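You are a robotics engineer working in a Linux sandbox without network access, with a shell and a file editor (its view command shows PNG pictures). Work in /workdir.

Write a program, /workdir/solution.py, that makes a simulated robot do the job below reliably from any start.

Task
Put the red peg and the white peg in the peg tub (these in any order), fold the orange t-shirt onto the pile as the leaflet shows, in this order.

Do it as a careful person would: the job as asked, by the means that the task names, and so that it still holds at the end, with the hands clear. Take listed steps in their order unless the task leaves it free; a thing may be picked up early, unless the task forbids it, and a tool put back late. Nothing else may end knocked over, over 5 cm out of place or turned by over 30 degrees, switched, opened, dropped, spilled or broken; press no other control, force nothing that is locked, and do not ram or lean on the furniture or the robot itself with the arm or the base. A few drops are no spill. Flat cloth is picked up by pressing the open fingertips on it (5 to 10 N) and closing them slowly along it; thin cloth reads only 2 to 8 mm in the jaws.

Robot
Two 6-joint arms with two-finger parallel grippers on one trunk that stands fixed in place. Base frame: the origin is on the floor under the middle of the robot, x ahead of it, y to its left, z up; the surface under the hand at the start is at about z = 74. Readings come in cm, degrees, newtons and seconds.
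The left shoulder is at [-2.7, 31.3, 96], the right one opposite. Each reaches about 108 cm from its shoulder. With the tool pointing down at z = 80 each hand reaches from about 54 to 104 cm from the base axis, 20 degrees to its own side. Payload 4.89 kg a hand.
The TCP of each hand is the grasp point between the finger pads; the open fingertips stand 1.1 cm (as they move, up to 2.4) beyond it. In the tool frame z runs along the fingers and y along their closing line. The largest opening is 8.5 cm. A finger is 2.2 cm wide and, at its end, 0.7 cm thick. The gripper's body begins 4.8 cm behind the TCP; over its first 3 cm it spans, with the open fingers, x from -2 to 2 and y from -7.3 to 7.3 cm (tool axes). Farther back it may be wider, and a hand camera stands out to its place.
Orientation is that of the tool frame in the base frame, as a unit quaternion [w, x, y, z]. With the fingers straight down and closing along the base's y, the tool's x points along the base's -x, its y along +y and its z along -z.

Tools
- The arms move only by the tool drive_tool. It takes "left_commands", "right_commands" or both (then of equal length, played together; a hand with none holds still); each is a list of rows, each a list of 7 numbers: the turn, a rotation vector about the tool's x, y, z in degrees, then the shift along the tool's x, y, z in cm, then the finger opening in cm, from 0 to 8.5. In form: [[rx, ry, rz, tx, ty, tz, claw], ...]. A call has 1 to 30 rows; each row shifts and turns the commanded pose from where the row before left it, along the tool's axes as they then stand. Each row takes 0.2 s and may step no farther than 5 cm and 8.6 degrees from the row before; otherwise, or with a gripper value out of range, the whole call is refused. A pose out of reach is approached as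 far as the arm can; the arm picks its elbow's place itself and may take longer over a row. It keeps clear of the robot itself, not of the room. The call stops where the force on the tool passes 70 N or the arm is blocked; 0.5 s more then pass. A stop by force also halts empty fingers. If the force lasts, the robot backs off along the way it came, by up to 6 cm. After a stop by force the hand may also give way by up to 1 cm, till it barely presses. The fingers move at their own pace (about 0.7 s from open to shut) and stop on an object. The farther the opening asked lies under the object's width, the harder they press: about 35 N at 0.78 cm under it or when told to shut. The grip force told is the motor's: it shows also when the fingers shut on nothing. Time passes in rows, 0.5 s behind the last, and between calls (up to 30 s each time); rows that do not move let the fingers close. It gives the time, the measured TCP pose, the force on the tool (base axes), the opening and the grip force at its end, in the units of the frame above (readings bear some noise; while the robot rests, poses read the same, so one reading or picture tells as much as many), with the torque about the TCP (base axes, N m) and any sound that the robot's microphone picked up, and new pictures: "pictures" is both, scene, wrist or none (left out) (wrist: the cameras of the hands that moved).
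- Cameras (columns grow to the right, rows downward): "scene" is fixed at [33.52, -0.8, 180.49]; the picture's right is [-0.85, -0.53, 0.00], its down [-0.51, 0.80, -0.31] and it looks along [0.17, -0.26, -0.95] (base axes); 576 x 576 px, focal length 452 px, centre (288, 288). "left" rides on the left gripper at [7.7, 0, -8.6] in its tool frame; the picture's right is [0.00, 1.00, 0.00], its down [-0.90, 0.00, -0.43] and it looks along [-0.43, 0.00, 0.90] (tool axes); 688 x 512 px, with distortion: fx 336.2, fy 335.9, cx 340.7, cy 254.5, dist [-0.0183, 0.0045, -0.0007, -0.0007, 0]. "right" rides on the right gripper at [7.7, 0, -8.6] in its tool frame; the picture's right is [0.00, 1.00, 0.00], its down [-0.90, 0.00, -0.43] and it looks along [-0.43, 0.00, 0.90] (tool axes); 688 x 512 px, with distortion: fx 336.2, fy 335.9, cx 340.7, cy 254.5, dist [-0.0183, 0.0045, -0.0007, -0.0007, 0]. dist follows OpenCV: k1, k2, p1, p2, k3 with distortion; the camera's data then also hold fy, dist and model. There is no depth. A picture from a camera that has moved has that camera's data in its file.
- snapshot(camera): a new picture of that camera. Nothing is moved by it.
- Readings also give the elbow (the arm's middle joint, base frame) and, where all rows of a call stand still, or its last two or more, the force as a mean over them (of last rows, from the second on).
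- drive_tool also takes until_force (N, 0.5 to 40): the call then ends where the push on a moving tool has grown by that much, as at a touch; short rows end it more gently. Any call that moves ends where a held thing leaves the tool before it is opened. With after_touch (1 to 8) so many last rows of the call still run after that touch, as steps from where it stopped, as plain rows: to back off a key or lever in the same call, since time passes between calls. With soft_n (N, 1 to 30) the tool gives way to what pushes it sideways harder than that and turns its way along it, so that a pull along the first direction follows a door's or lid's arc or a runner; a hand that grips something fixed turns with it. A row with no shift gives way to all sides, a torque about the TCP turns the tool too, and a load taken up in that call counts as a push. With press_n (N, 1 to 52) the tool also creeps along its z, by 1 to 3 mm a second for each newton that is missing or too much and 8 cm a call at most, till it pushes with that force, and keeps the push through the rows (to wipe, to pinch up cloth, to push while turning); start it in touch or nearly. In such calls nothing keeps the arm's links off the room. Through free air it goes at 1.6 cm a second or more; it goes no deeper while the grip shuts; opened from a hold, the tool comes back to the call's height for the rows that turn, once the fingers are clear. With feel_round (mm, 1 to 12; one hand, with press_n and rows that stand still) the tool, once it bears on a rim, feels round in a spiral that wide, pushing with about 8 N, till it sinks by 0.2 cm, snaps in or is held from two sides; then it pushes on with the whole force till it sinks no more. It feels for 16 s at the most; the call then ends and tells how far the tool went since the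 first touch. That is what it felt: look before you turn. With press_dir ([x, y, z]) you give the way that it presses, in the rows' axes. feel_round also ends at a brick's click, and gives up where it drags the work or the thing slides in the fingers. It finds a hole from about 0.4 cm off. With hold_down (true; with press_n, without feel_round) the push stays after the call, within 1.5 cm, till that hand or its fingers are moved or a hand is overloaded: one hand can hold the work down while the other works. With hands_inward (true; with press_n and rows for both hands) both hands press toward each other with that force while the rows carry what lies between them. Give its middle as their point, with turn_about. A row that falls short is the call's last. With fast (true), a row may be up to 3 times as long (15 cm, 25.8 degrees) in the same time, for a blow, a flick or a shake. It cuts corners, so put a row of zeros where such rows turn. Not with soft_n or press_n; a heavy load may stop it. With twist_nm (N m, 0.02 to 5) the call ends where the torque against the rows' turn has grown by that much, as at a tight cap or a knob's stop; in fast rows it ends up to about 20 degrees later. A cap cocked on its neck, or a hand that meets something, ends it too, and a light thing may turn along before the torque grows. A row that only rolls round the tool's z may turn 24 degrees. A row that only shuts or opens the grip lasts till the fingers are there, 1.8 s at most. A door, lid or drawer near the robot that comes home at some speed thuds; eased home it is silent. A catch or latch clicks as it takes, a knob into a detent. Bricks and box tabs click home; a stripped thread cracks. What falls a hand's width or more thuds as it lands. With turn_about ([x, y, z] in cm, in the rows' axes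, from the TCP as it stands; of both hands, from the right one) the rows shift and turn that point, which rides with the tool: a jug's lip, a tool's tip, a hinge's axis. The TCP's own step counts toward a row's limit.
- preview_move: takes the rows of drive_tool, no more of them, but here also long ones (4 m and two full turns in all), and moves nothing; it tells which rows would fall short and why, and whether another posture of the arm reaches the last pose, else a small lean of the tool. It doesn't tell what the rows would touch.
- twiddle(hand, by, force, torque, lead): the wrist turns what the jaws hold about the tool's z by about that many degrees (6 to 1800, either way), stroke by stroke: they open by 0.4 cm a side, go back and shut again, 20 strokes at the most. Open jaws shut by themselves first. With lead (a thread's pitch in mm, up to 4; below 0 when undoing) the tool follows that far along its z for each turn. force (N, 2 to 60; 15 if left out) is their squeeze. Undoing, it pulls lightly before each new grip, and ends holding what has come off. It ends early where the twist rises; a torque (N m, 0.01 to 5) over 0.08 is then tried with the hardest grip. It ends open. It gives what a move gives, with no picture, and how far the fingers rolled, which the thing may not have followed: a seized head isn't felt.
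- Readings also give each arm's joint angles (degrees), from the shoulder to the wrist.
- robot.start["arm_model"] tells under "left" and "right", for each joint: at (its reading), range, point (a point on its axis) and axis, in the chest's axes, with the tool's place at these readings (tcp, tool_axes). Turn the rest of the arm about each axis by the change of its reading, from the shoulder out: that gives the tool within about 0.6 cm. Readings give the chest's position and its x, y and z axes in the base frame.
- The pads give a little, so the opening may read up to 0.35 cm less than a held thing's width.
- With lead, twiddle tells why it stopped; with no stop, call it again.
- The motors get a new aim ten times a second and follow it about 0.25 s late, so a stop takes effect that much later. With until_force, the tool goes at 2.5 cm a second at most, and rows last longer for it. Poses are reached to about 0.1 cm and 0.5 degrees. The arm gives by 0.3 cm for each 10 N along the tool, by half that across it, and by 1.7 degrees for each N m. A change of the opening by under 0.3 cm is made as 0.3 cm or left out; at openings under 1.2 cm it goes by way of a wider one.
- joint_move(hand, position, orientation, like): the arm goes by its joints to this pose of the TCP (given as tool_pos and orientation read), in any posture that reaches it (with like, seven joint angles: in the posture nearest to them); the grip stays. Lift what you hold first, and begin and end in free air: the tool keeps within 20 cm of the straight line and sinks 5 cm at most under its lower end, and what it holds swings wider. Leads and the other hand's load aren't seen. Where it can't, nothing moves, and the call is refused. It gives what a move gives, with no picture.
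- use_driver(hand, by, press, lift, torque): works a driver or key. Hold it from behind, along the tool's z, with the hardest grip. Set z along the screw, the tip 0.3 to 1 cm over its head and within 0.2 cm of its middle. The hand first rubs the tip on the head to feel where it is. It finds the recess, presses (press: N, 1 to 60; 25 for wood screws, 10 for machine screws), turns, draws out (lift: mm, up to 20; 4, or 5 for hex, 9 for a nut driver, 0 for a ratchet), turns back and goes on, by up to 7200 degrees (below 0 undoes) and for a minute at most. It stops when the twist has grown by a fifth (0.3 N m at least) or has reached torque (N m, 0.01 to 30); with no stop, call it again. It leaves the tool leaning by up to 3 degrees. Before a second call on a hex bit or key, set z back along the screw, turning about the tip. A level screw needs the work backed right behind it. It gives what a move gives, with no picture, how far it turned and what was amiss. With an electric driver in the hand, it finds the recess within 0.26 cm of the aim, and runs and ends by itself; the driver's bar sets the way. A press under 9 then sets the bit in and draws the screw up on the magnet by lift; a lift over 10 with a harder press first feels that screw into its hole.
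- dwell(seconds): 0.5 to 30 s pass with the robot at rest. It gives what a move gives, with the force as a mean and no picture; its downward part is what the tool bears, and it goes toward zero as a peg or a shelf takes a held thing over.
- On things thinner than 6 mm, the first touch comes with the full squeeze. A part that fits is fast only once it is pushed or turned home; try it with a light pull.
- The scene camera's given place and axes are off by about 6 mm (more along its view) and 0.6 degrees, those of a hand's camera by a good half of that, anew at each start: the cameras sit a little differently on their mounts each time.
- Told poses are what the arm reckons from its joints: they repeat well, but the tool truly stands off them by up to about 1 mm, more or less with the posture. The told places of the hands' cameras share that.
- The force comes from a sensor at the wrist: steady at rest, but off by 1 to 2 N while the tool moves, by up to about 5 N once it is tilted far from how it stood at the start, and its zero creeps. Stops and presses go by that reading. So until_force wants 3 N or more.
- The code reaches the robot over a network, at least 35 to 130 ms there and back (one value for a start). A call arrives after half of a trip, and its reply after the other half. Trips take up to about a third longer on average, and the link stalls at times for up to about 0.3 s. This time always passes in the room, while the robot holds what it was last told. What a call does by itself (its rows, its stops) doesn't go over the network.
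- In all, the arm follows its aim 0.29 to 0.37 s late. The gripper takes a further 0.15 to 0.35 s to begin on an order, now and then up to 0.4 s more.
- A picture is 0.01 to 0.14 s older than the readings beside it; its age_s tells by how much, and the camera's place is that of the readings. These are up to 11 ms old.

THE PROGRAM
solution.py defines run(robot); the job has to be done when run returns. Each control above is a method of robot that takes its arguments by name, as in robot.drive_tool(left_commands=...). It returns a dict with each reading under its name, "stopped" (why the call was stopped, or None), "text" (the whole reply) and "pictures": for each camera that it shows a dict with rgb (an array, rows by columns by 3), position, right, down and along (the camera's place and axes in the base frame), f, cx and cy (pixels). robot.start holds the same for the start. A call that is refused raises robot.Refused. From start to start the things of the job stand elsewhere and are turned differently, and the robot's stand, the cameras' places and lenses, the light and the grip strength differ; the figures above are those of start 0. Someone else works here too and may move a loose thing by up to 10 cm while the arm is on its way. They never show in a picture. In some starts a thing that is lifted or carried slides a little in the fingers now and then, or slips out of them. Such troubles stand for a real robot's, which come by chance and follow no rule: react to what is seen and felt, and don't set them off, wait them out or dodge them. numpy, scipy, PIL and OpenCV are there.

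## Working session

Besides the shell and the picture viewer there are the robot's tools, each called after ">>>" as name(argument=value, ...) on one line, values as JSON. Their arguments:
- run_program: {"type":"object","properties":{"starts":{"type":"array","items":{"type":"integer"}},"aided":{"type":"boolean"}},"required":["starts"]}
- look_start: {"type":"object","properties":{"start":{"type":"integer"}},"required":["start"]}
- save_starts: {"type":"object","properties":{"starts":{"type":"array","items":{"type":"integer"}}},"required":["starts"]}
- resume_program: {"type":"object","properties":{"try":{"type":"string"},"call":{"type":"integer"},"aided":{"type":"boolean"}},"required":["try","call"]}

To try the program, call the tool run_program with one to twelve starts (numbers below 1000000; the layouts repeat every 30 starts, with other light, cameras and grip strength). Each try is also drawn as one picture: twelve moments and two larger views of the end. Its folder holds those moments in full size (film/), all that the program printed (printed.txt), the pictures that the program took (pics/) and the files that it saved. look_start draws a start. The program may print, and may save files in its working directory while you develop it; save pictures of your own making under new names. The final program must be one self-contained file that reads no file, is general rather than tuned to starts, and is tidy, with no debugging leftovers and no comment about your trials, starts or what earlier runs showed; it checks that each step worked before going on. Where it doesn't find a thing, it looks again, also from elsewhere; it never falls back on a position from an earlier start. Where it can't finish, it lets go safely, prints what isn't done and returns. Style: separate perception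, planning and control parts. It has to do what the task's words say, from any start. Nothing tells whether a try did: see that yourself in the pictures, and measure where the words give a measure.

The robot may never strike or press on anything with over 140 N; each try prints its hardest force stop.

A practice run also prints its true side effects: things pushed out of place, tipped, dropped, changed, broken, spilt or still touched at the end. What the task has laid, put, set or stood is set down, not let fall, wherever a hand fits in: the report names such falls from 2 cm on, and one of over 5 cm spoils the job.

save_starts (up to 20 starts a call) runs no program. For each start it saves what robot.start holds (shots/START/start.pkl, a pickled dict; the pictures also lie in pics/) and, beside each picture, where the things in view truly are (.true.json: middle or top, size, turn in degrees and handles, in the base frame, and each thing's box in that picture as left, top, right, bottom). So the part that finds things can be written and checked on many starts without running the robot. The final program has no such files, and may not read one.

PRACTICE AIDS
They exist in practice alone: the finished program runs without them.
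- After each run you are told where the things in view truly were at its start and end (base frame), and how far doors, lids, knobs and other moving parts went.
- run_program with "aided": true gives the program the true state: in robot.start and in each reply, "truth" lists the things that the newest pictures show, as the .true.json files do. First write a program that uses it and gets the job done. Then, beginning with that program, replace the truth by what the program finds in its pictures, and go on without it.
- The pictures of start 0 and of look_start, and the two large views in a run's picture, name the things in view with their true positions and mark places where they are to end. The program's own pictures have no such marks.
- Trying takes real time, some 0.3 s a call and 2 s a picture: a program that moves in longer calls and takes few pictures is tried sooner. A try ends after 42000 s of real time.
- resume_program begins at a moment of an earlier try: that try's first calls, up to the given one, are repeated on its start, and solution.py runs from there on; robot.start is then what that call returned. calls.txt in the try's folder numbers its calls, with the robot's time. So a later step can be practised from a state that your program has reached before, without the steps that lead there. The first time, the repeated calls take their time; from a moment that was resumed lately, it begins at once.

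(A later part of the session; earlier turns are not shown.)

```bash
cd /workdir; wc -l src/*.py; cat src/50_job.py
```

```text
  181 src/10_geometry.py
  406 src/20_perception.py
  267 src/30_routes.py
  279 src/35_moves.py
  145 src/40_control.py
  407 src/50_job.py
 1685 total


# ---------------------------------------------------------------- control: the job

# The gap between the arms and how far outward an idle one rests, tried in this order.
CAUTION = ((2.5, 40), (4.0, 15), (5.5, 65))
HEAP_SIZE = np.array([3.5, 3.5]), 10
LEAFLET = Box(Frame(np.array([70., 25.]), 0), np.array([15., 32.]), 27)
PACE = {'rise': {}, 'lift': {}, 'spread': {'until_force': 3}, 'back': {'step': 3, 'rest': 4}, 'swing': {'fast': True},
        'hoist': {'step': 3.5}, 'carry': {'step': 3.5, 'rest': 2}, 'lay': {'step': 3.5}}


class Job:
    def __init__(self, robot):
        self.hands = Hands(robot)
        self.arms = {hand: Arm(hand, self.hands.frame) for hand in HANDS}
        self.boxes, self.tried = {}, []
        self.pile_place = self.place = self.middle = None

    # ---- moving and looking

    def checked(self, search, legs_of):
        """What search finds with the least caution that the robot's preview accepts, else the first it finds."""
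        first = None
        for gap, outward in CAUTION:
            found = search(Router(self.arms, list(self.boxes.values()), gap, outward), self.hands.spots())
            if found and self.hands.can_follow(legs_of(found)):
                return found
            first = first or found
            if not first and outward == CAUTION[1][1]:
                break
        return first

    def go(self, goals):
        """Takes the empty hands to goals, or to rest. Tells whether there was a way."""
        legs = self.checked(lambda router, start: router.travel(start, goals), lambda legs: legs)
        if legs:
            self.hands.follow(legs['travel'], opening=dict.fromkeys(goals, 8.5))
        return bool(legs)

    def approach(self, moves):
        """Plans the best of the moves and takes the hands over its holds."""
        moves = list(moves)
        plan = self.checked(lambda router, start: router.best_plan(start, moves), lambda plan: plan.legs)
        if plan is None:
            raise Trouble('it is out of reach')
        self.hands.follow(plan.legs['travel'], opening={hand: hold.opening for hand, hold in plan.move.holds.items()})
        return plan

    def view(self, centre, radius, height, hands=HANDS):
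        """A picture of a disc by a hand's camera, or None."""
        hands = sorted(hands, key=lambda hand: self.arms[hand].distance(centre))
        for hand, spot in Router(self.arms, [], *CAUTION[0]).viewpoints(hands, np.asarray(centre), radius, height):
            if self.go({hand: spot}):
                return self.hands.picture(hand)
        return None

    def look(self, name, find, centre, radius, height=0.0, hands=HANDS):
        """What find makes of a picture of a disc; failing that, of pictures from farther off and from either side."""
        for wider, eyes in ((0, hands), (6, hands[:1]), (6, hands[-1:]), (14, hands)):
            picture = self.view(centre, radius + wider, height, eyes)
            found = None if picture is None else find(picture)
            if found is not None:
                return found
        raise Trouble(f'the {name} was not found')

    @staticmethod
    def repeat(name, look, done, act, tries, seen=None):
        """Looks and acts in turn till the step is seen to be done, or so many times; gives what was seen last."""
        seen = look() if seen is None else seen
        for _ in range(tries):
            if done(seen):
                break
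            try:
                act(seen)
            except Trouble as trouble:
                print(f'{name}: {trouble}')
            seen = look()
        return seen

    def until(self, name, look, done, act, tries, seen=None):
        """The same for a step without which the job can't go on."""
        seen = self.repeat(name, look, done, act, tries, seen)
        if not done(seen):
            raise Trouble(f'{name} did not work')
        return seen

    # ---- the table

    def set_frame(self, inner):
        """Works from now on in a frame that is given in the present one."""
        frame = Frame(self.hands.frame.outer(inner.origin), self.hands.frame.angle + inner.angle)
        self.pile_place = inner.local(self.pile_place)
        self.place = self.place._replace(frame=Frame(inner.local(self.place.frame.origin), 0))
        self.hands.set_frame(frame)
        self.arms = {hand: Arm(hand, frame) for hand in HANDS}

    def survey(self):
        for outward in (40, 65, 15):
            self.go({hand: arm.rest(outward) for hand, arm in self.arms.items()})
            layout = find_layout(self.hands.picture('scene'))
            if layout:
                break
        else:
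            raise Trouble('the pile and the shirt were not found')
        self.pile_place, heap, frame = layout
        self.place = Place(Frame(heap, 0), 20, 0.8)
        self.set_frame(frame)
        self.boxes = {'leaflet': LEAFLET, 'heap': Box(self.place.frame, *HEAP_SIZE)}
        about = self.pile_place[0] + np.array([-4.5, 4.5])
        self.set_frame(self.look('edge of the table',
                                 lambda picture: table_frame(picture, self.pile_place, 0, 4, about), (8, 5), 26))
        self.see_pile()

    def see_pile(self):
        pile = self.look('pile', lambda picture: find_pile(picture, self.pile_place), self.pile_place, 16, PILE_HEIGHT)
        self.boxes['pile'], self.pile_place = pile, pile.frame.origin
        return pile

    def see_tub(self):
        """The tub, and the colours of the pegs that are in it."""
        def find(picture):
            tub = find_tub(picture, near)
            return tub and (tub, [colour for colour in PEGS if peg_in_tub(picture, colour, tub)])

        if 'tub' in self.boxes:
            near = self.boxes['tub'].frame.origin
        else:
            near = self.pile_place + [22, 0]
            near = self.look('tub', find, near, 22, TUB_HEIGHT)[0].frame.origin
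        self.boxes['tub'], pegs = self.look('tub', find, near, 11, TUB_HEIGHT)
        return self.boxes['tub'], pegs

    # ---- the pegs

    def see_pegs(self, colours):
        """The frames of those pegs that are found, each with the height of what it lies on: the pile or the table."""
        pile, tub = self.boxes['pile'], self.boxes['tub']
        round_pile = [pile.frame.outer(place) for place in ((16, 0), (0, 14), (0, -14), (16, 16), (16, -16))]
        for centre, radius in [(pile.frame.origin, 13), *((place, 15) for place in round_pile), (pile.frame.origin, 18)]:
            picture, pegs = self.view(centre, radius, PILE_HEIGHT), {}
            for colour, floor in product(colours, (0.0, PILE_HEIGHT)) if picture else ():
                peg = find_peg(picture, colour, centre, radius, floor)
                if peg and (pile.distance(peg.origin) == 0) == (floor > 0) and tub.distance(peg.origin) > 0:
                    pegs[colour] = peg, floor
            if pegs:
                return pegs
        raise Trouble(f'the {colours[0]} peg was not found')

    def move_peg(self, colours, tub):
        """Moves the peg that has been tried least."""
        pegs = self.see_pegs(colours)
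        colour = min(pegs, key=self.tried.count)
        self.tried.append(colour)
        peg, floor = pegs.pop(colour)
        plan = self.approach(peg_moves(peg, floor, [other for other, _ in pegs.values()], tub, PEGS[colour]))
        ((hand, hold),), legs = plan.move.holds.items(), plan.legs
        opening = hold.opening
        try:
            self.hands.follow(legs['down'], until_force=5)
            there = find_peg(self.hands.picture(hand), colour, peg.origin, 1.5, floor, peg.angle + np.array([-8, 0, 8]))
            if there is None or self.hands.spots()[hand][2] > floor + 1.0:
                raise Trouble('the peg is not between the fingers')
            self.hands.grip({hand: [0.8] * 3})
            if not 1.1 < self.hands.width(hand) < 2.3:
                raise Trouble('the fingers did not get the peg')
            self.carry_peg(hand, legs, tub)
            opening = self.hands.width(hand) + 0.9
        finally:
            self.hands.let_go([hand], opening, 9)

    def carry_peg(self, hand, legs, tub):
        """Lowers the peg into the tub; if the tub isn't there any more, back to where it was taken."""
        self.hands.follow(legs['carry'])
        shift = tub_shift(self.hands.picture(hand), tub)
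        if shift is None or np.linalg.norm(shift) < 2:
            self.hands.follow(legs['lower'], until_force=5)
            if self.hands.spots()[hand][2] < 2.8:
                return
        self.hands.follow({hand: legs['carry'][hand][::-1]})
        self.hands.follow(legs['down'], until_force=5)
        raise Trouble('the way into the tub is not free')

    def stow_pegs(self):
        def move_next(seen):
            tub, stowed = seen
            self.move_peg([colour for colour in PEGS if colour not in stowed], tub)

        self.until('stowing the pegs', self.see_tub, lambda seen: len(seen[1]) == len(PEGS), move_next, 9)

    # ---- the shirt

    def see_shirt(self, hands=HANDS):
        """The points that the shirt covers."""
        frame, radius, height = self.place
        return self.look('shirt', lambda picture: find_shirt(picture, frame.origin, height), frame.origin, radius,
                         height, hands)

    def measure(self, straight, guide=None):
        return Outline(self.see_shirt(), self.place.frame.angle, straight, guide)

    def has_cloth(self, hand, hold):
        if self.hands.width(hand) < hold.least:
            return False
        if not hold.sweeps:
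            return True
        spot = self.hands.spots()[hand]
        return left_behind(self.hands.picture(hand), Frame(spot[:2], hold.closing), PILE_HEIGHT * (spot[2] > 3)) < 1.2

    def take_hold(self, plan):
        """Pinches the cloth. A hand that did not get it well lets go and tries again, harder."""
        holds = plan.move.holds
        for harder in (0, 3, 6):
            if harder:
                self.hands.let_go(holds, 2.5, 3)
                self.hands.follow({hand: plan.legs['travel'][hand][-1:] for hand in holds},
                                  opening={hand: hold.opening for hand, hold in holds.items()})
            self.hands.follow({hand: plan.legs['down'][hand] for hand in holds}, step=3.1)
            self.hands.pinch(holds, harder)
            if any(self.hands.width(hand) > 1.9 for hand in holds):
                raise Trouble('the fingers got more than the shirt')
            holds = {hand: hold for hand, hold in holds.items() if not self.has_cloth(hand, hold)}
            if not holds:
                return
        if any(hold.sweeps or self.hands.width(hand) < NO_CLOTH for hand, hold in holds.items()):
            raise Trouble('the fingers did not get the cloth')

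    def handle(self, moves, **checks):
        """Pinches the cloth, does the best of the moves and lets go; after trouble, where it took hold.
        A check is made after the leg of its name, and may change the legs that are still to come."""
        plan = self.approach(moves)
        holds, legs = plan.move.holds, {name: leg for name, leg in plan.legs.items() if name != 'travel'}
        try:
            self.take_hold(plan)
            for name in plan.move.legs:
                if name == 'wipe':
                    self.hands.wipe(legs[name], plan.move.release)
                    break
                self.hands.follow(legs[name], **PACE[name])
                if name != 'lay' and any(self.hands.width(hand) < NO_CLOTH for hand in holds):
                    raise Trouble('the cloth slipped out')
                if name in checks:
                    checks[name](plan.move, legs)
            self.place = plan.move.result
        except Trouble:
            self.hands.retrace(list(legs.values()))
            raise
        finally:
            self.hands.let_go(holds, max(3.6, plan.move.release), 7)

    def keep_span(self, _, legs):
        """Makes the hands keep a little less than the span at which they stopped."""
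        spots = self.hands.spots()
        more = spots['left'][1] - spots['right'][1] - 0.5 - SLEEVE_SPAN
        legs['lay'] = shifted(legs['lay'], {hand: [0, SIDE[hand] * more / 2] for hand in HANDS})

    def narrow_strip(self, move, legs):
        """Draws the flap on where the folded shirt is still wider than the pile."""
        way, more = towards(move.mark.angle), {}
        for hand, spot in self.hands.spots(move.holds).items():
            width = strip_width(self.hands.picture(hand), Frame(spot[:2], move.mark.angle + 90))
            more[hand] = np.clip(1.4 * np.nan_to_num(width - 2 * self.boxes['pile'].half[1] - 1), 0, 4.5) * way
        if np.abs(list(more.values())).max() > 0.6:
            self.hands.follow({hand: spots[-1:] for hand, spots in shifted(legs['lay'], more).items()}, step=1.5)
            legs['wipe'] = shifted(legs['wipe'], more)

    def aim_hem(self, move, legs):
        """Shifts the rest of the hem's way by as much as the collar lies off its mark."""
        shift = collar_shift([self.hands.picture(hand) for hand in HANDS], move.mark)
        for name in ('lay', 'wipe') if shift is not None else ():
            legs[name] = shifted(legs[name], dict.fromkeys(HANDS, shift))

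    def open_heap(self, points):
        self.boxes['heap'] = Box(Frame(points.mean(0), 0), *HEAP_SIZE)
        self.handle([*sleeve_moves(points, self.middle),
                     *(replace(move, penalty=60) for move in fetch_moves(points, self.middle))], spread=self.keep_span)
        del self.boxes['heap']

    def lay_flat(self):
        """Opens the heap and swings the shirt out till it lies smooth, or at last with no more than a pleat."""
        def see():
            return common(*(self.see_shirt((hand,)) for hand in HANDS)) if 'heap' in self.boxes else self.see_shirt()

        def is_flat(points, slack=0.0):
            try:
                return Outline(points, 0, 22.5).lies_open(slack)
            except Trouble:
                return False

        def shake_out(points):
            if is_heap(points):
                return self.open_heap(points)
            self.boxes.pop('heap', None)
            reach = min(arm.distance((36, self.middle + 10)) for arm in self.arms.values())
            return self.handle(hem_moves(points, self.middle, np.interp(reach, [97, 102, 108], [4.6, 3.5, 2.2])))

        points = self.repeat('laying the shirt flat', see, is_flat, shake_out, 4)
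        points = self.until('laying the shirt flat', see, lambda seen: is_flat(seen, 1.0), shake_out, 3, points)
        near = self.place.frame.origin
        if self.look('shirt', lambda picture: find_print(picture, near), near, *self.place[1:]):
            raise Trouble('the shirt has come to lie print up')
        return Outline(points, 0, 22.5)

    def fold_sides(self, shirt):
        """The right side first; if the left one is out of reach of both hands, the shirt is drawn over in that fold.
        Each fold is measured by the other side."""
        def fold(side, half_width, pull, see, seen, **checks):
            def act(now):
                self.handle(side_moves(now, side, half_width, body, self.things(), pull), **checks)

            return self.until('folding a side in', see, lambda now: not flap_places(now, side, half_width), act, 4, seen)

        half, body = self.boxes['pile'].half[1] - 0.5, shirt.width / 2
        router = Router(self.arms, list(self.boxes.values()), *CAUTION[0])
        plan = router.best_plan(self.hands.spots(), side_moves(shirt, 1, half, body, [], 0, alone=False))
        room = shirt.frame.origin[1] - half - self.left_of_things() - 2
        shirt = fold(-1, half, room if room > 3 and (plan is None or plan.cost > 30) else 0,
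                     lambda: self.measure(22.5, (0, body)).head_for_neck(), shirt.head_for_neck())
        crease = shirt.side_line(-1)
        fold(1, half + np.clip(half + np.polyval(crease, 20), -1.2, 1.2) / 2, 0, lambda: self.measure(22.5, crease), shirt,
             lay=self.narrow_strip)

    def things(self):
        return [self.boxes['pile'], self.boxes['tub']]

    def left_of_things(self):
        return max(self.boxes['pile'].corners[:, 1].max(), self.boxes['tub'].corners[:, 1].max() - 1.8)

    def fold_hem(self):
        """The farther off the shirt lies, the nearer its fold is drawn, if need be over the table's edge."""
        def fold(shirt):
            far = max(self.arms[hand].distance((27, shirt.middle.origin[1] + SIDE[hand] * CARRY_SIDE)) for hand in HANDS)
            self.handle(hem_up_moves(shirt, np.interp(far, [83, 93], [3.5, -5.5])), hoist=self.aim_hem)

        length = 2 * self.boxes['pile'].half[0]
        self.until('folding the hem up', lambda: self.measure(35), lambda shirt: shirt.length < length + 5, fold, 3)

    def see_packet(self):
        """The folded shirt and its outline. One that hangs over the edge is taken to be as long as the pile."""
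        frame, radius, height = self.place
        points, face_up = self.look('shirt', lambda picture: find_packet(picture, frame.origin, height), frame.origin,
                                    radius, height)
        shirt, pile = Outline(points, frame.angle, 19), self.boxes['pile']
        if np.abs([shirt.length, shirt.width] - 2 * pile.half).max() > 6:
            raise Trouble('the shirt has come unfolded')
        floor = pile.height if pile.distance(shirt.middle.origin) == 0 else 0.0
        length = 2 * pile.half[0] - 0.3 if shirt.frame.origin[0] < 0 else shirt.length
        return Packet(Frame(shirt.frame.outer([shirt.length - length / 2, 0]), shirt.frame.angle), length,
                      shirt.collar_tips(CARRY_SIDE) + [length - shirt.length, 0], floor, face_up), shirt

    def carry_on(self, packet):
        """Carries the folded shirt onto the pile or, where the hands can't turn it so far at once, half the way."""
        def best(begin, end):
            return router.best_plan(self.hands.spots(), carry_moves(begin, end))

        pile = self.boxes['pile']
        goal = packet._replace(frame=pile.frame, floor=pile.height, face_up=True)
        router = Router(self.arms, list(self.boxes.values()), *CAUTION[0])
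        direct = best(packet, goal)
        ways = [(direct.cost, goal)] if direct else []
        for face_up, frame in product((True,) if packet.face_up else (True, False),
                                      halfway_places(packet, self.arms, self.things())[:5]):
            penalty = 10 if face_up else 35
            cost = min([cost for cost, _ in ways], default=np.inf)
            place = packet._replace(frame=frame, floor=0.0, face_up=face_up)
            onward = cost > penalty + 35 and not packet.floor and best(place, goal)
            first = onward and penalty + onward.cost < cost and best(packet, place)
            if first:
                ways.append((penalty + onward.cost + first.cost, place))
        if not ways:
            raise Trouble('it is out of reach')
        self.handle(carry_moves(packet, min(ways, key=lambda way: way[0])[1]))

    def stack(self):
        pile = self.see_pile()
        seen = self.until('turning the shirt over', self.see_packet, lambda seen: seen[0].face_up and seen[0].floor,
                          lambda seen: self.carry_on(seen[0]), 5)
        _, shirt = self.repeat('squaring the shirt', self.see_packet, lambda seen: edge_misfit(seen[1], pile) < 2.3,
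                               lambda seen: self.carry_on(seen[0]), 2, seen)
        if faults(shirt, pile):
            raise Trouble('the shirt is folded, but ' + ' and '.join(faults(shirt, pile)))

    def fold_shirt(self):
        self.see_pile()
        self.middle = max(self.left_of_things() + 24.8, self.arms['left'].base[1] - 64)
        self.fold_sides(self.lay_flat())
        self.fold_hem()
        self.stack()


PEGS = {'white': -1, 'red': 1}


def run(robot):
    job = Job(robot)
    to_do = {'put the pegs in the tub': job.stow_pegs, 'fold the shirt onto the pile': job.fold_shirt}
    try:
        job.survey()
        for name, step in list(to_do.items()):
            step()
            del to_do[name]
    except Trouble as trouble:
        print(f'Not done: {"; ".join(to_do)} ({trouble}).')
    try:
        job.go({})
    except Trouble as trouble:
        print(f'The hands could not be drawn back ({trouble}).')
```

```bash
cd /workdir; cat src/35_moves.py; cat src/30_routes.py
```

```text
# ---------------------------------------------------------------- planning: the moves of the job
# Each function yields the ways to do one step. A hold on cloth leaves the point under its inner finger
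# between the fingertips, so that is the point which a fold takes to its mirror image.

PEG_CARRY = 7.5
SLEEVE_SPAN, HEM_SPAN = 40.3, 28.0
# The hands' way in a swing, from their farthest place, with heights: a short one, and one with a backswing.
SHORT_SWING = [(-26, 46), (-13, 41), (0, 37), (0, 47), (0, 36), (0, 22), (-3, 10)]
LONG_SWING = [(0, 44), (-12, 41), (-24, 41), (-24, 48), (-12, 41), (0, 36), (0, 45), (0, 33), (0, 19), (-3, 9)]
LEAST_FLAP = 4.0
# Half the distance between the hands that carry the folded shirt, and how far inside its open end they hold it.
CARRY_SIDE, CARRY_INSET = 6.1, 5.6
PACKET_HEIGHT = 1.3
# The folded shirt: a frame in its middle that heads for its open end, the left and the right tip of its collar
# as seen from the middle of the fold, the height of what it lies on, and whether its print is up.
Packet = namedtuple('Packet', 'frame length tips floor face_up')


def finger_room(hold, points):
    """How near some points come to the open fingertips of a hold."""
    local = np.abs(Frame(hold.point, hold.closing).local(points))
    return float(np.max(np.abs(local - [hold.opening / 2 + 0.45, 0]) - [0.45, FINGER_HALF_WIDTH], axis=1).min())


def peg_moves(peg, floor, others, tub, slot):
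    """Takes a peg, with the fingers clear of the other pegs, to one side of the tub (slot: 1 or -1) and lowers it."""
    outline = np.linspace(PEG_OUTLINE, np.roll(PEG_OUTLINE, 1, 0), 8).reshape(-1, 2)
    place = tub.frame.outer([0, 1.5 * slot])
    for station, opening in product((0, 1, -1, 2), (4.2, 3.2)):
        hold = Hold(peg.outer([station, 0]), floor + 0.25, peg.angle + 90, opening, slack=0, hover=7)
        room = min([0.7] + [finger_room(hold, other.outer(outline)) for other in others])
        for hand, skew, tilt in product(HANDS, (0, 25, -25), (0, 14)):
            turn = wrap(tub.frame.angle + skew - peg.angle, 180)
            goal = place + station * towards(peg.angle + turn)
            keys = [Key(point, height, by, wish=(tilt, 0), mode='level', steady=steady) for point, height, by, steady in
                    ((hold.point, PEG_CARRY, 0, 25), (goal, PEG_CARRY, turn, 25), (goal, 1.2, turn, 30))]
            yield Move({hand: hold}, {'carry': {hand: keys[:2]}, 'lower': {hand: keys[2:]}},
                       Place(Frame(place, 0), 5, TUB_FLOOR),
                       (abs(skew) + tilt) / 4 + 4 * abs(station) + 5 * (4.2 - opening) + 50 * (0.7 - room))


def abreast(line, span, path, turn, **how):
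    """Keys for both hands, a span apart across a frame's first axis; path: places along it, with heights."""
    return {hand: [Key(line.outer([along, SIDE[hand] * span / 2]), height, turn, **how) for along, height in path]
            for hand in HANDS}


def shifted(leg, shifts):
    """A planned leg with each hand's spots moved level by that hand's shift."""
    return {hand: spots + [*shifts[hand], 0, 0, 0, 0] for hand, spots in leg.items()}


def inner_point(hold):
    return hold.point - hold.opening / 2 * towards(hold.closing)


def clear_of(things, hold):
    """The hold, moved inward till its outer finger keeps off the things."""
    way = towards(hold.closing)
    for back in np.arange(0, 4, 0.25):
        if all(thing.distance(hold.point + (hold.opening / 2 + 0.7 - back) * way) > 2 for thing in things):
            break
    return replace(hold, point=hold.point - back * way)


def sleeve_holds(points):
    ends = sleeve_ends(points)
    across = heading(ends[0] - ends[1])
    grips = [end + 2.7 * unit(points[np.linalg.norm(points - end, axis=1) < 4].mean(0) - end) for end in ends]
    return {hand: Hold(grip, 1.0, across + 90, 4.0, slack=90, hover=13) for hand, grip in zip(HANDS, grips)}, across


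def sleeve_moves(points, middle):
    """Lifts the heap by the sleeves that stick out of it, spreads them and lays it with the hem nearest."""
    holds, across = sleeve_holds(points)
    turn = wrap(90 - across)
    for end, aside in ((24, 0), (20, 0), (20, 2), (17, 2)):
        line = Frame(np.array([0, middle - aside]), 0)
        lay = abreast(line, SLEEVE_SPAN, [(4, 36), (5.5, 29), (0.75 * end + 1.5, 14.5)], turn)
        for hand, keys in abreast(line, SLEEVE_SPAN - 2 * aside, [(end, 1.5)], turn).items():
            lay[hand] += keys
        legs = {'rise': {hand: [Key(hold.point + 2 * SIDE[hand] * towards(across), 14)] for hand, hold in holds.items()},
                'lift': abreast(line, 30, [(end - 14, 38)], turn),
                'spread': abreast(line, SLEEVE_SPAN, [(end - 14, 38)], turn, steady=30), 'lay': lay}
        yield Move(holds, legs, Place(line.moved([end - 6, 0]), 26, 0.8), 24 - end + 2 * aside)


def fetch_moves(points, middle):
    """Drags the heap by one sleeve to where both hands reach it well."""
    holds, _ = sleeve_holds(points)
    goal = np.array([13, middle - 3])
    for hand in HANDS:
        hold = holds['right']
        keys = [Key(hold.point, 5), Key(hold.point + goal - points.mean(0), 5),
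                Key(hold.point + goal - points.mean(0), 1.5)]
        yield Move({hand: hold}, {'lay': {hand: keys}}, Place(Frame(goal, 0), 20, 0.8))


def hem_moves(points, middle, hem):
    """Lifts the shirt by the corners of its hem, swings it out and draws it back flat, with the hem at a = hem."""
    corners = [extreme(points, (-1, 0.7 * SIDE[hand])) for hand in HANDS]
    edge = Frame(0, heading(corners[0] - corners[1]) - 90)
    holds = {hand: Hold(np.maximum(corner + edge.outer([0.9, -1.4 * SIDE[hand]]), [1.8, -np.inf]), 0.7,
                        edge.angle + 180, 2.2, least=0.17) for hand, corner in zip(HANDS, corners)}
    line, turn = Frame(np.array([0, middle]), 0), -wrap(edge.angle)
    for far, path, penalty in ((25, SHORT_SWING, 0), (23, SHORT_SWING, 5), (20, LONG_SWING, 8), (18, LONG_SWING, 18),
                               (16, LONG_SWING, 40)):
        ahead = line.moved([far, 0])
        legs = {'rise': {hand: [Key(hold.point + edge.outer([5, 0]), 14)] for hand, hold in holds.items()},
                'lift': abreast(line, HEM_SPAN, [(12, 44)], turn), 'back': abreast(ahead, HEM_SPAN, path[:1], turn),
                'swing': abreast(ahead, HEM_SPAN, path[1:], turn, steady=100, fast=True),
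                'lay': abreast(line, HEM_SPAN, [((far - 3 + hem) / 2, 5), (hem + 1, 1.2)], turn)}
        yield Move(holds, legs, Place(line.moved([hem + 20, 0]), 28, 0.4), penalty)


def flap_keys(crease, start, goal, high, end, pull=0.0, stretch=0.0):
    """Keys that take a held point over a crease, given as a frame on it that heads the way of the fold.
    With a pull, the cloth is first dragged so far the other way, and the crease with it; the flap stretches by so much."""
    start, goal = start - [pull, 0], goal - [pull, 0]
    lean = -25 * towards(crease.angle)
    keys = []
    if pull:
        keys += [Key(crease.outer(start + [pull + 1.5, 0]), 5, wish=-lean / 3, steady=2),
                 Key(crease.outer(start + [0.69 * high - 1 - stretch, 0]), 1.25 * high, steady=2)]
    for angle in np.radians([50, 90, 130, 180][bool(pull):]):
        part = (1 - np.cos(angle)) / 2
        keys.append(Key(crease.outer(start + part * (goal - start)), 0.8 + part * (end - 0.8) + high * np.sin(angle),
                        0, part, -lean * np.cos(angle), steady=2))
    return keys


def wiped(keys, way, lower=0.0):
    """For each hand, the key at which the opened fingers have stroked the end of the cloth flat."""
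    ends = {hand: keys[hand][-1] for hand in keys}
    return {hand: [replace(end, point=end.point + way, height=end.height - lower, steady=30)] for hand, end in ends.items()}


def flap_places(shirt, side, half_width):
    """Where a flap that still lies out can be taken: lists of places at the sleeve and at the hem, the best first."""
    tip = extreme(shirt.points[shirt.points[:, 0] > 20], (0, side))[0]
    hem = np.clip(extreme(shirt.points, (-1, 0.7 * side))[0], 0, 4) + 2.2
    stations = {'sleeve': [tip - back for back in (0, 3, 6, 10) if tip - back > 18], 'hem': [hem]}
    places = {part: [np.array([along, side * edge]) for along, edge in zip(alongs, shirt.edge(side, alongs))
                     if edge > half_width + LEAST_FLAP] for part, alongs in stations.items()}
    return {part: group for part, group in places.items() if group}


def overshoot(part, side, alone, drawn):
    """How far past its mirror image a held point is taken, across the crease and along it. A flap that has dragged
    the shirt has stretched; a sleeve that goes alone heads for the collar, so that the side seam takes the hem along."""
    if alone:
        return np.array([-0.2, 2.5 * side * (part == 'sleeve')])
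    return np.array([(1.0 if part == 'sleeve' and side < 0 else -0.4) + 1.3 * drawn, 0])


def side_moves(shirt, side, half_width, body, things, pull, alone=True):
    """Folds one side and its sleeve in; body is half the width of the flat shirt. A hand alone does one part."""
    groups = flap_places(shirt, side, half_width)
    crease = Frame(shirt.frame.outer([0, side * half_width]), shirt.frame.angle - 90 * side)
    choices = [(list(groups), 0)]
    if len(groups) > 1 and alone:
        choices += [(['sleeve'], 60), (['hem'], 200)]
    for (parts, penalty), order in product(choices, (HANDS, HANDS[::-1])):
        drawn = pull if len(parts) > 1 else 0
        for places in product(*(enumerate(groups[part]) for part in parts)):
            holds, keys = {}, {}
            for hand, part, (_, place) in zip(order, parts, places):
                hold = Hold(shirt.frame.outer(place - [0, 0.8 * side]), 0.7, crease.angle + 180, 3.4, tilt=5)
                holds[hand] = clear_of(things, hold)
                start = crease.local(inner_point(holds[hand]))
                flat = start if part == 'sleeve' else crease.local(shirt.frame.outer([2.2, side * (body - 2.5)]))
                goal = flat * [-1, 1] + overshoot(part, side, len(parts) == 1, drawn > 0)
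                keys[hand] = flap_keys(crease, start, goal, max(6 if drawn else 2.5, -0.62 * start[0]),
                                       2.0 if part == 'sleeve' else 1.6, drawn, 3.7 if part == 'sleeve' else 1.8)
            yield Move(holds, {'lay': keys, 'wipe': wiped(keys, 3 * towards(crease.angle))},
                       Place(shirt.middle.moved(-drawn * towards(crease.angle)), 27, 0.5),
                       penalty + 12 * sum(rank for rank, _ in places), mark=crease)


def hem_hold(shirt, side):
    """A hold at a corner of the folded hem. The outer finger stands on the table, if there is room for it."""
    corner, closing = shirt.frame.outer(shirt.corner(side) - [0, 2.0 * side]), shirt.frame.angle + 180
    if corner[0] < 1.6:
        return Hold(np.maximum(corner + [0.8, 0], [0.3, -np.inf]), 1.0, closing, 3.4, 30, 5, True, least=0.2)
    return Hold(np.maximum(corner + [1.1, 0], [2.8, -np.inf]), 1.0, closing, 3.8, 30, 13, True, force=9, least=0.2)


def hem_up_moves(shirt, goal):
    """Folds the hem up to just short of the collar and draws the fold to a = goal.
    A fold that sags over the table's edge takes up some more of the length."""
    length = shirt.length / 2 + 1.9
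    crease = Frame(shirt.frame.outer([shirt.length - length, 0]), shirt.frame.angle)
    wanted, way = max(0.0, crease.origin[0] - goal), towards(crease.angle)
    holds = {hand: hem_hold(shirt, SIDE[hand]) for hand in HANDS}
    starts = {hand: crease.local(inner_point(hold)) for hand, hold in holds.items()}
    for pull in (wanted, 0.85 * wanted, 0.7 * wanted, 0):
        sag = 0.35 * max(0.0, pull - crease.origin[0])
        keys = {hand: flap_keys(crease, start, start * [-1, 1] + [sag - 0.1, 0], 9 + 0.35 * min(pull, 18), 2.0, pull)
                for hand, start in starts.items()}
        yield Move(holds, {'hoist': {hand: keys[hand][:-2] for hand in HANDS},
                           'lay': {hand: keys[hand][-2:] for hand in HANDS}, 'wipe': wiped(keys, 3.5 * way, 0.5)},
                   Place(crease.moved((length / 2 - pull) * way), 18, 1.2), 2 * (wanted - pull),
                   mark=crease.moved((length - pull) * way))


def carry_keys(start, end, hang, floors, station, twist, flip):
    """Keys for a hand that holds so far from the fold, at a station across it; start and end are frames on the fold."""
    def key(frame, along, across, height, lean, turn, flipped):
        return Key(frame.outer([along, across]), height, turn, flip * flipped, -lean * towards(frame.angle), steady=6)

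    top, over, count = max(*floors, 1.0) + hang + 3, start.outer([0.45 * hang, 0]), int(abs(twist) / 20) + 1
    keys = [key(start, along, station, height, lean, 0, flipped) for along, height, lean, flipped in
            ((hang, floors[0] + 3, 10, 0), (0.6 * hang, floors[0] + 0.8 * hang, 0, 0.3), (0.45 * hang, top, 0, 0.5))]
    for part in np.arange(1, count + 1) / count:
        middle = Frame(over + part * (end.origin - over), start.angle + part * twist)
        keys.append(key(middle, 0, station, top, 0, part * twist, 0.5))
    return keys + [key(end, along, -station if flip else station, floors[1] + height, lean, twist, flipped)
                   for along, height, lean, flipped in
                   ((0.3, hang + 0.3, 0, 0.5), (3.7, hang - 1.7, 0, 0.5), (0.55 * hang, 0.62 * hang, 8, 0.6),
                    (0.85 * hang, 0.3 * hang + 0.7, 15, 0.8), (hang, 1.7, 20, 1))]


def carry_moves(packet, goal):
    """Lifts the folded shirt by its open end, turns it as it hangs and lays it as the goal lies:
    onward, or else back over its fold, which turns it over."""
    flip, hang = packet.face_up != goal.face_up, packet.tips[:, 0].min() - CARRY_INSET
    start = Frame(packet.frame.outer([-packet.length / 2, 0]), packet.frame.angle)
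    end = Frame(goal.frame.outer([-packet.length / 2 + (-0.4 if flip else 1.0), 0]), goal.frame.angle)
    least = wrap(end.angle - start.angle + 180 * flip)
    twists = [least] + [least - 360 * np.sign(least)] * int(abs(least) > 140)
    styles = ((16, 0, 0), (12, 0, 15), (12, 30, 30), (8, 30, 50)) if packet.floor == 0 else ((6, 0, 0), (6, 30, 20))
    for (tilt, slack, penalty), tips, twist in product(styles, (packet.tips, packet.tips[::-1]), twists):
        holds, keys = {}, {}
        for hand, (tip, station) in zip(HANDS, tips):
            opening = min(8.4, tip + 1.1 - hang)
            height = packet.floor + 0.3 + (opening / 2 + 0.7) * np.sin(np.radians(tilt))
            holds[hand] = Hold(start.outer([hang + opening / 2, station]), height, start.angle, opening, slack, tilt, True,
                               force=12, least=0.3, sweeps=True)
            keys[hand] = carry_keys(start, end, hang, (packet.floor, goal.floor), station, twist, flip)
        yield Move(holds, {'carry': {hand: keys[hand][:-5] for hand in HANDS},
                           'lay': {hand: keys[hand][-5:] for hand in HANDS},
< truncated lines 244-267 >
...e pile at most."""
    points = pile.frame.local(packet.frame.outer(packet.points))
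    return float(np.abs([points.min(0) + pile.half, points.max(0) - pile.half]).max())


def faults(packet, pile):
    """In what the packet on the pile isn't neat."""
    points = pile.frame.local(packet.frame.outer(packet.points))
    low, high = points.min(0), points.max(0)
    checks = {'its size is not that of the pile': np.abs(high - low - 2 * pile.half).max() > 2.5,
              'its edges are off those of the pile': edge_misfit(packet, pile) > 2.5,
              'it is not square': len(points) * PIXEL ** 2 < 0.8 * np.prod(high - low)}
    return [fault for fault, found in checks.items() if found]


# ---------------------------------------------------------------- planning: routes for the arms

TRAVEL_HEIGHT = 20.0
# Shut fingers that read less than this hold nothing.
NO_CLOTH = 0.07
PITCHES = np.arange(-52, 53, 4.0)
# Leans, outward from the shoulder and across: a moderate one any way, a strong one only outward.
LEANS = np.array([(i + j / 2, j * 0.866) for i, j in product(range(-7, 8), repeat=2)]) * 11.0
LEANS = LEANS[np.linalg.norm(LEANS, axis=1) < np.where(LEANS[:, 0] > 1.7 * np.abs(LEANS[:, 1]), 73, 51)]

Stage = namedtuple('Stage', 'spots cost centres radii steady')
Choice = namedtuple('Choice', 'cost yaw skew keys')
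# Where a thing is to be looked for: a disc round a frame's origin, at some height.
Place = namedtuple('Place', 'frame radius height')


@dataclass
class Key:
    """A place that the fingertips pass, turned by so much since the hold; as the cloth is flipped over
    (from 0 to 1), so is the hold's skew. The planner picks the lean: any ('free'), one about the
    closing line ('level') or the wished one ('fixed'). It keeps the nearer to the wish the keener the key is,
    and changes it the less the steadier the key is."""
    point: np.ndarray
    height: float
    turn: float = 0.0
    flip: float = 0.0
    wish: np.ndarray = (0.0, 0.0)
    mode: str = 'free'
    steady: float = 1.0
    fast: bool = False
    keen: float = 1.0


@dataclass
class Hold:
    """A place where a hand takes hold, the heading along which it closes, and by how much that may be skewed.
    With a tilt, the finger on the side of that heading stands lower than the other; with a scoop,
    that finger makes all the way as they close. A pinch presses with the force and should read the least width;
    one that sweeps should leave no cloth behind that finger."""
    point: np.ndarray
    height: float
    closing: float
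    opening: float
    slack: float = 45.0
    tilt: float = 0.0
    scoop: bool = False
    hover: float = 6.0
    force: float = 7.0
    least: float = NO_CLOTH
    sweeps: bool = False

    def key(self, above, steady):
        return Key(self.point, self.height + above, wish=-self.tilt * towards(self.closing), mode='level', steady=steady,
                   keen=5 if self.sweeps and not above else 1)


@dataclass
class Move:
    """One way to do a step: a hold for each hand, the named legs that follow (name: hand: keys),
    where it leaves the thing, how much less it is liked than the best way, the mark that it aims at,
    and how wide the fingers stand as they wipe."""
    holds: dict
    legs: dict
    result: Place
    penalty: float = 0.0
    mark: Frame = None
    release: float = 2.5


@dataclass
class Plan:
    """A move with the spots of each hand for each leg, beginning with 'travel' and 'down'."""
    move: Move
    legs: dict
    cost: float


class Router:
    """Finds yaws and leans that keep both arms in reach, a gap apart and clear of the boxes.
    A hand with nothing to do rests so far outward."""

    def __init__(self, arms, boxes, gap, outward):
        self.arms, self.boxes, self.gap, self.outward = arms, boxes, gap, outward

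    def options(self, hand, key, yaw):
        """The spots that serve a key, with their costs and spheres."""
        arm, wish, across = self.arms[hand], np.asarray(key.wish, float), towards(yaw + 90)
        leans = {'fixed': wish[None], 'level': PITCHES[:, None] * towards(yaw) + wish @ across * across,
                 'free': LEANS @ Frame(0, arm.bearing(key.point)).axes}[key.mode]
        spots = np.column_stack([np.tile([*key.point, key.height, yaw], (len(leans), 1)), leans])
        cost, centres, radii = arm.posture(spots, FAST_SPAN if key.fast else EASY_SPAN)
        cost += key.keen * (np.linalg.norm(leans - wish, axis=1) / 30) ** 2
        bulk, reach = centres[:, :-FINGER_SPHERES], radii[:-FINGER_SPHERES]
        hits = bulk[:, :, 2] < reach + 1.0
        for box in self.boxes:
            hits |= np.hypot(box.distance(bulk[:, :, :2]), np.maximum(0, bulk[:, :, 2] - box.height)) < reach + 0.7
        fine = np.isfinite(cost) & ~hits.any(1)
        return Stage(spots[fine], cost[fine], centres[fine], radii, key.steady)

    @staticmethod
    def change(before, after):
        leans = (Frame(0, stage.spots[0, 3]).local(stage.spots[:, 4:]) for stage in (before, after))
        return after.steady * (cdist(*leans) / 20) ** 2

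    def alone(self, stages):
        """The least cost of one arm's way if the other arm weren't there."""
        if any(len(stage.spots) == 0 for stage in stages):
            return np.inf
        cost = stages[0].cost
        for before, after in zip(stages, stages[1:]):
            cost = (cost[:, None] + self.change(before, after)).min(0) + after.cost
        return cost.min()

    def crowding(self, left, right):
        """What each pair of the two arms' spots costs by their nearness."""
        (p, p_squared), (q, q_squared) = ((np.float32(c), np.float32((c * c).sum(-1))) for c in
                                          (left.centres.transpose(1, 0, 2), right.centres.transpose(1, 0, 2)))
        gap = np.full((len(left.spots), len(right.spots)), np.inf, np.float32)
        for centres, squared, radius in zip(p, p_squared, np.float32(left.radii)):
            apart = np.sqrt(np.abs(squared[:, None] + q_squared[:, None] - 2 * centres @ q.transpose(0, 2, 1)))
            gap = np.minimum(gap, (apart - np.float32(right.radii)[:, None, None]).min(0) - radius)
        return np.where(gap < self.gap, np.inf, (np.maximum(0, self.gap + 3 - gap) / 2) ** 2)

    def together(self, left, right, bound):
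        """The cheapest ways of both arms through their stages, if under the bound: the cost and each arm's spots."""
        cost, trail = np.zeros((1, 1)), []
        for k in range(1, len(left)):
            by_left = cost.T[None] + self.change(left[k - 1], left[k]).T[:, None]
            by_right = by_left.min(2)[:, None] + self.change(right[k - 1], right[k]).T[None]
            trail.append((by_left.argmin(2), by_right.argmin(2)))
            cost = by_right.min(2) + left[k].cost[:, None] + right[k].cost + self.crowding(left[k], right[k])
            if not cost.min() < bound:
                return np.inf, None
        i, j = np.unravel_index(cost.argmin(), cost.shape)
        spots = []
        for k in range(len(left) - 1, 0, -1):
            spots.append((left[k].spots[i], right[k].spots[j]))
            from_left, from_right = trail[k - 1]
            j = from_right[i, j]
            i = from_left[i, j]
        return cost.min(), dict(zip(HANDS, np.array(spots[::-1]).transpose(1, 0, 2)))

    def untwist(self, tips, sense):
        """Places that take two hands round each other, from tips till each is on its own side."""
        line = tips[0, :2] - tips[1, :2]
        twist = wrap(heading(line) - self.arms['left'].ahead - 90)
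        if abs(twist) > 150 and twist * sense < 0:
            twist += 360 * sense
        count = int(max(0, abs(twist) - 45) / 18 + 0.99)
        middle, height = tips[:, :2].mean(0), np.maximum(tips[:, 2], TRAVEL_HEIGHT)
        places = [np.column_stack([tips[:, :2], height])] if count or (tips[:, 2] < 13).any() else []
        for k in range(1, count + 1):
            half = towards(heading(line) - np.sign(twist) * 18 * k) * max(np.linalg.norm(line) / 2, min(13, 7 + 1.5 * k))
            places.append(np.column_stack([[middle + half, middle - half], height]))
        return places

    def way(self, start, goal, sense):
        """Places of both hands' fingertips between start and goal."""
        first, last = self.untwist(start, sense), self.untwist(goal, sense)[::-1]
        p, q = ([start] + first)[-1], (last + [goal])[0]
        count = max(2, int(np.linalg.norm(q - p, axis=1).max() / 14) + 1)
        between = [p + (q - p) * k / count for k in range(1, count)]
        for place in between:
            place[:, 2] = np.maximum(place[:, 2], TRAVEL_HEIGHT)
        return np.array(first + between + last)

    def ranked(self, hand, start, way, choices):
        """The five best of one arm's choices, each with its least cost, its own cost and its stages."""
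        first = choices[0].keys[0]
        gone = np.cumsum(np.linalg.norm(np.diff([start[:3], *way, [*first.point, first.height]], axis=0), axis=1) + 3)
        found = []
        for cost, yaw, skew, keys in choices:
            work = [self.options(hand, key, yaw + key.turn - 2 * skew * key.flip) for key in keys]
            if np.isfinite(self.alone(work)):
                yaws = start[3] + (yaw - start[3]) * gone / gone[-1]
                stages = [Stage(start[None], np.zeros(1), None, None, 1.0)]
                stages += [self.options(hand, Key(tip[:2], tip[2], steady=0.5), y) for tip, y in zip(way, yaws)]
                found.append((cost + self.alone(stages + work), cost, stages + work))
        return sorted((entry for entry in found if np.isfinite(entry[0])), key=lambda entry: entry[0])[:5]

    def solve(self, start, choices, names, bound=np.inf):
        """The cost and the spots for each leg; names tells to which leg each of the choices' keys belongs."""
        best = (bound, None)
        here = np.array([start[hand][:3] for hand in HANDS])
        goal = np.array([[*choices[hand][0].keys[0].point, choices[hand][0].keys[0].height] for hand in HANDS])
        for way in {way.tobytes(): way for way in (self.way(here, goal, sense) for sense in (1, -1))}.values():
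            ranked = [self.ranked(hand, start[hand], way[:, k], choices[hand]) for k, hand in enumerate(HANDS)]
            for left, right in sorted(product(*ranked), key=lambda pair: pair[0][0] + pair[1][0])[:10]:
                if left[0] + right[0] > best[0] - 1:
                    break
                cost, spots = self.together(left[2], right[2], best[0] - left[1] - right[1])
                if cost + left[1] + right[1] < best[0]:
                    labels = np.array(['travel'] * len(way) + names)
                    best = (cost + left[1] + right[1],
                            {name: {hand: spots[hand][labels == name] for hand in HANDS} for name in dict.fromkeys(labels)})
        return best

    @staticmethod
    def staying(spot, count=1):
        return [Choice(0.0, spot[3], 0.0, [Key(spot[:2], spot[2], wish=spot[4:], mode='fixed', steady=0.5)] * count)]

    def travel(self, start, goals):
        """The legs that take the empty hands to goals, and a hand without one to rest; None if there are none."""
        choices = {hand: self.staying(goals.get(hand, self.arms[hand].rest(self.outward))) for hand in HANDS}
        return self.solve(start, choices, ['travel'])[1]

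    @staticmethod
    def refined(move):
        """The legs with keys put into their long stretches, but for those that go at a set pace."""
        last = {hand: hold.key(0, 1) for hand, hold in move.holds.items()}
        legs = {}
        for name, leg in move.legs.items():
            legs[name] = {hand: [] for hand in leg}
            for keys in zip(*leg.values()):
                length = max(np.hypot(np.linalg.norm(key.point - last[hand].point), key.height - last[hand].height)
                             + abs(key.turn - last[hand].turn) / 8 for hand, key in zip(leg, keys))
                count = 1 if keys[0].fast or keys[0].steady >= 30 else int(length / 12) + 1
                for hand, key in zip(leg, keys):
                    lines = {field: np.linspace(getattr(last[hand], field), getattr(key, field), count + 1)
                             for field in ('point', 'height', 'turn', 'flip', 'wish')}
                    legs[name][hand] += [replace(key, **{field: line[k] for field, line in lines.items()})
                                         for k in range(1, count + 1)]
                    last[hand] = key
        return legs

    def plan(self, start, move, bound=np.inf):
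        """A plan for the move that costs less than the bound, or None."""
        legs = self.refined(move)
        names = ['travel', 'down'] + [name for name, leg in legs.items() for _ in next(iter(leg.values()))]
        choices = {hand: self.staying(arm.rest(self.outward), len(names)) for hand, arm in self.arms.items()}
        for hand, hold in move.holds.items():
            keys = [hold.key(hold.hover, 0.5), hold.key(0, 30)] + [key for leg in legs.values() for key in leg[hand]]
            bearing, choices[hand] = self.arms[hand].bearing(hold.point), []
            for skew, quarter in product(np.unique(np.linspace(-hold.slack, hold.slack, 7)), (90, -90)):
                roll = wrap(hold.closing + quarter + skew - bearing)
                cost = (5 * skew / max(hold.slack, 30)) ** 2 + (roll / 130) ** 2
                choices[hand].append(Choice(cost, bearing + roll, skew, keys))
        cost, spots = self.solve(start, choices, names, bound - move.penalty)
        if spots is None:
            return None
        for name in spots.keys() - {'travel'}:
            spots[name] = {hand: spots[name][hand] for hand in move.holds}
        return Plan(move, spots, cost + move.penalty)

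    def best_plan(self, start, moves):
        """The best plan for any of the moves, or None. A move is skipped once an easy plan for a better one is found."""
        best = None
        for move in sorted(moves, key=lambda move: move.penalty):
            if best is None or best.cost > move.penalty + 8:
                best = self.plan(start, move, best.cost if best else np.inf) or best
        return best

    def viewpoints(self, hands, centre, radius, height):
        """Hands and spots from which the hand's camera sees a disc over its fingers, the steepest first."""
        for lean, hand in product((-10, 0, 8, 16, 24, 32, 40), hands):
            yaw = self.arms[hand].bearing(centre)
            spot = np.array([0, 0, 0, yaw, *(lean * towards(yaw))])
            tcp, turn = tool_poses(spot)
            slant = np.radians(lean + 10.5)
            away = max(24, radius * (2.5 * np.cos(slant) + np.sin(slant)))
            camera = np.append(centre - away * np.sin(slant) * towards(yaw), height + away * np.cos(slant))
            spot[:3] = camera - turn[0] @ HAND_CAMERA - tcp[0]
            spot[2] = max(spot[2], 14)
            if self.arms[hand].posture(spot)[0][0] < 1:
                yield hand, spot
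```

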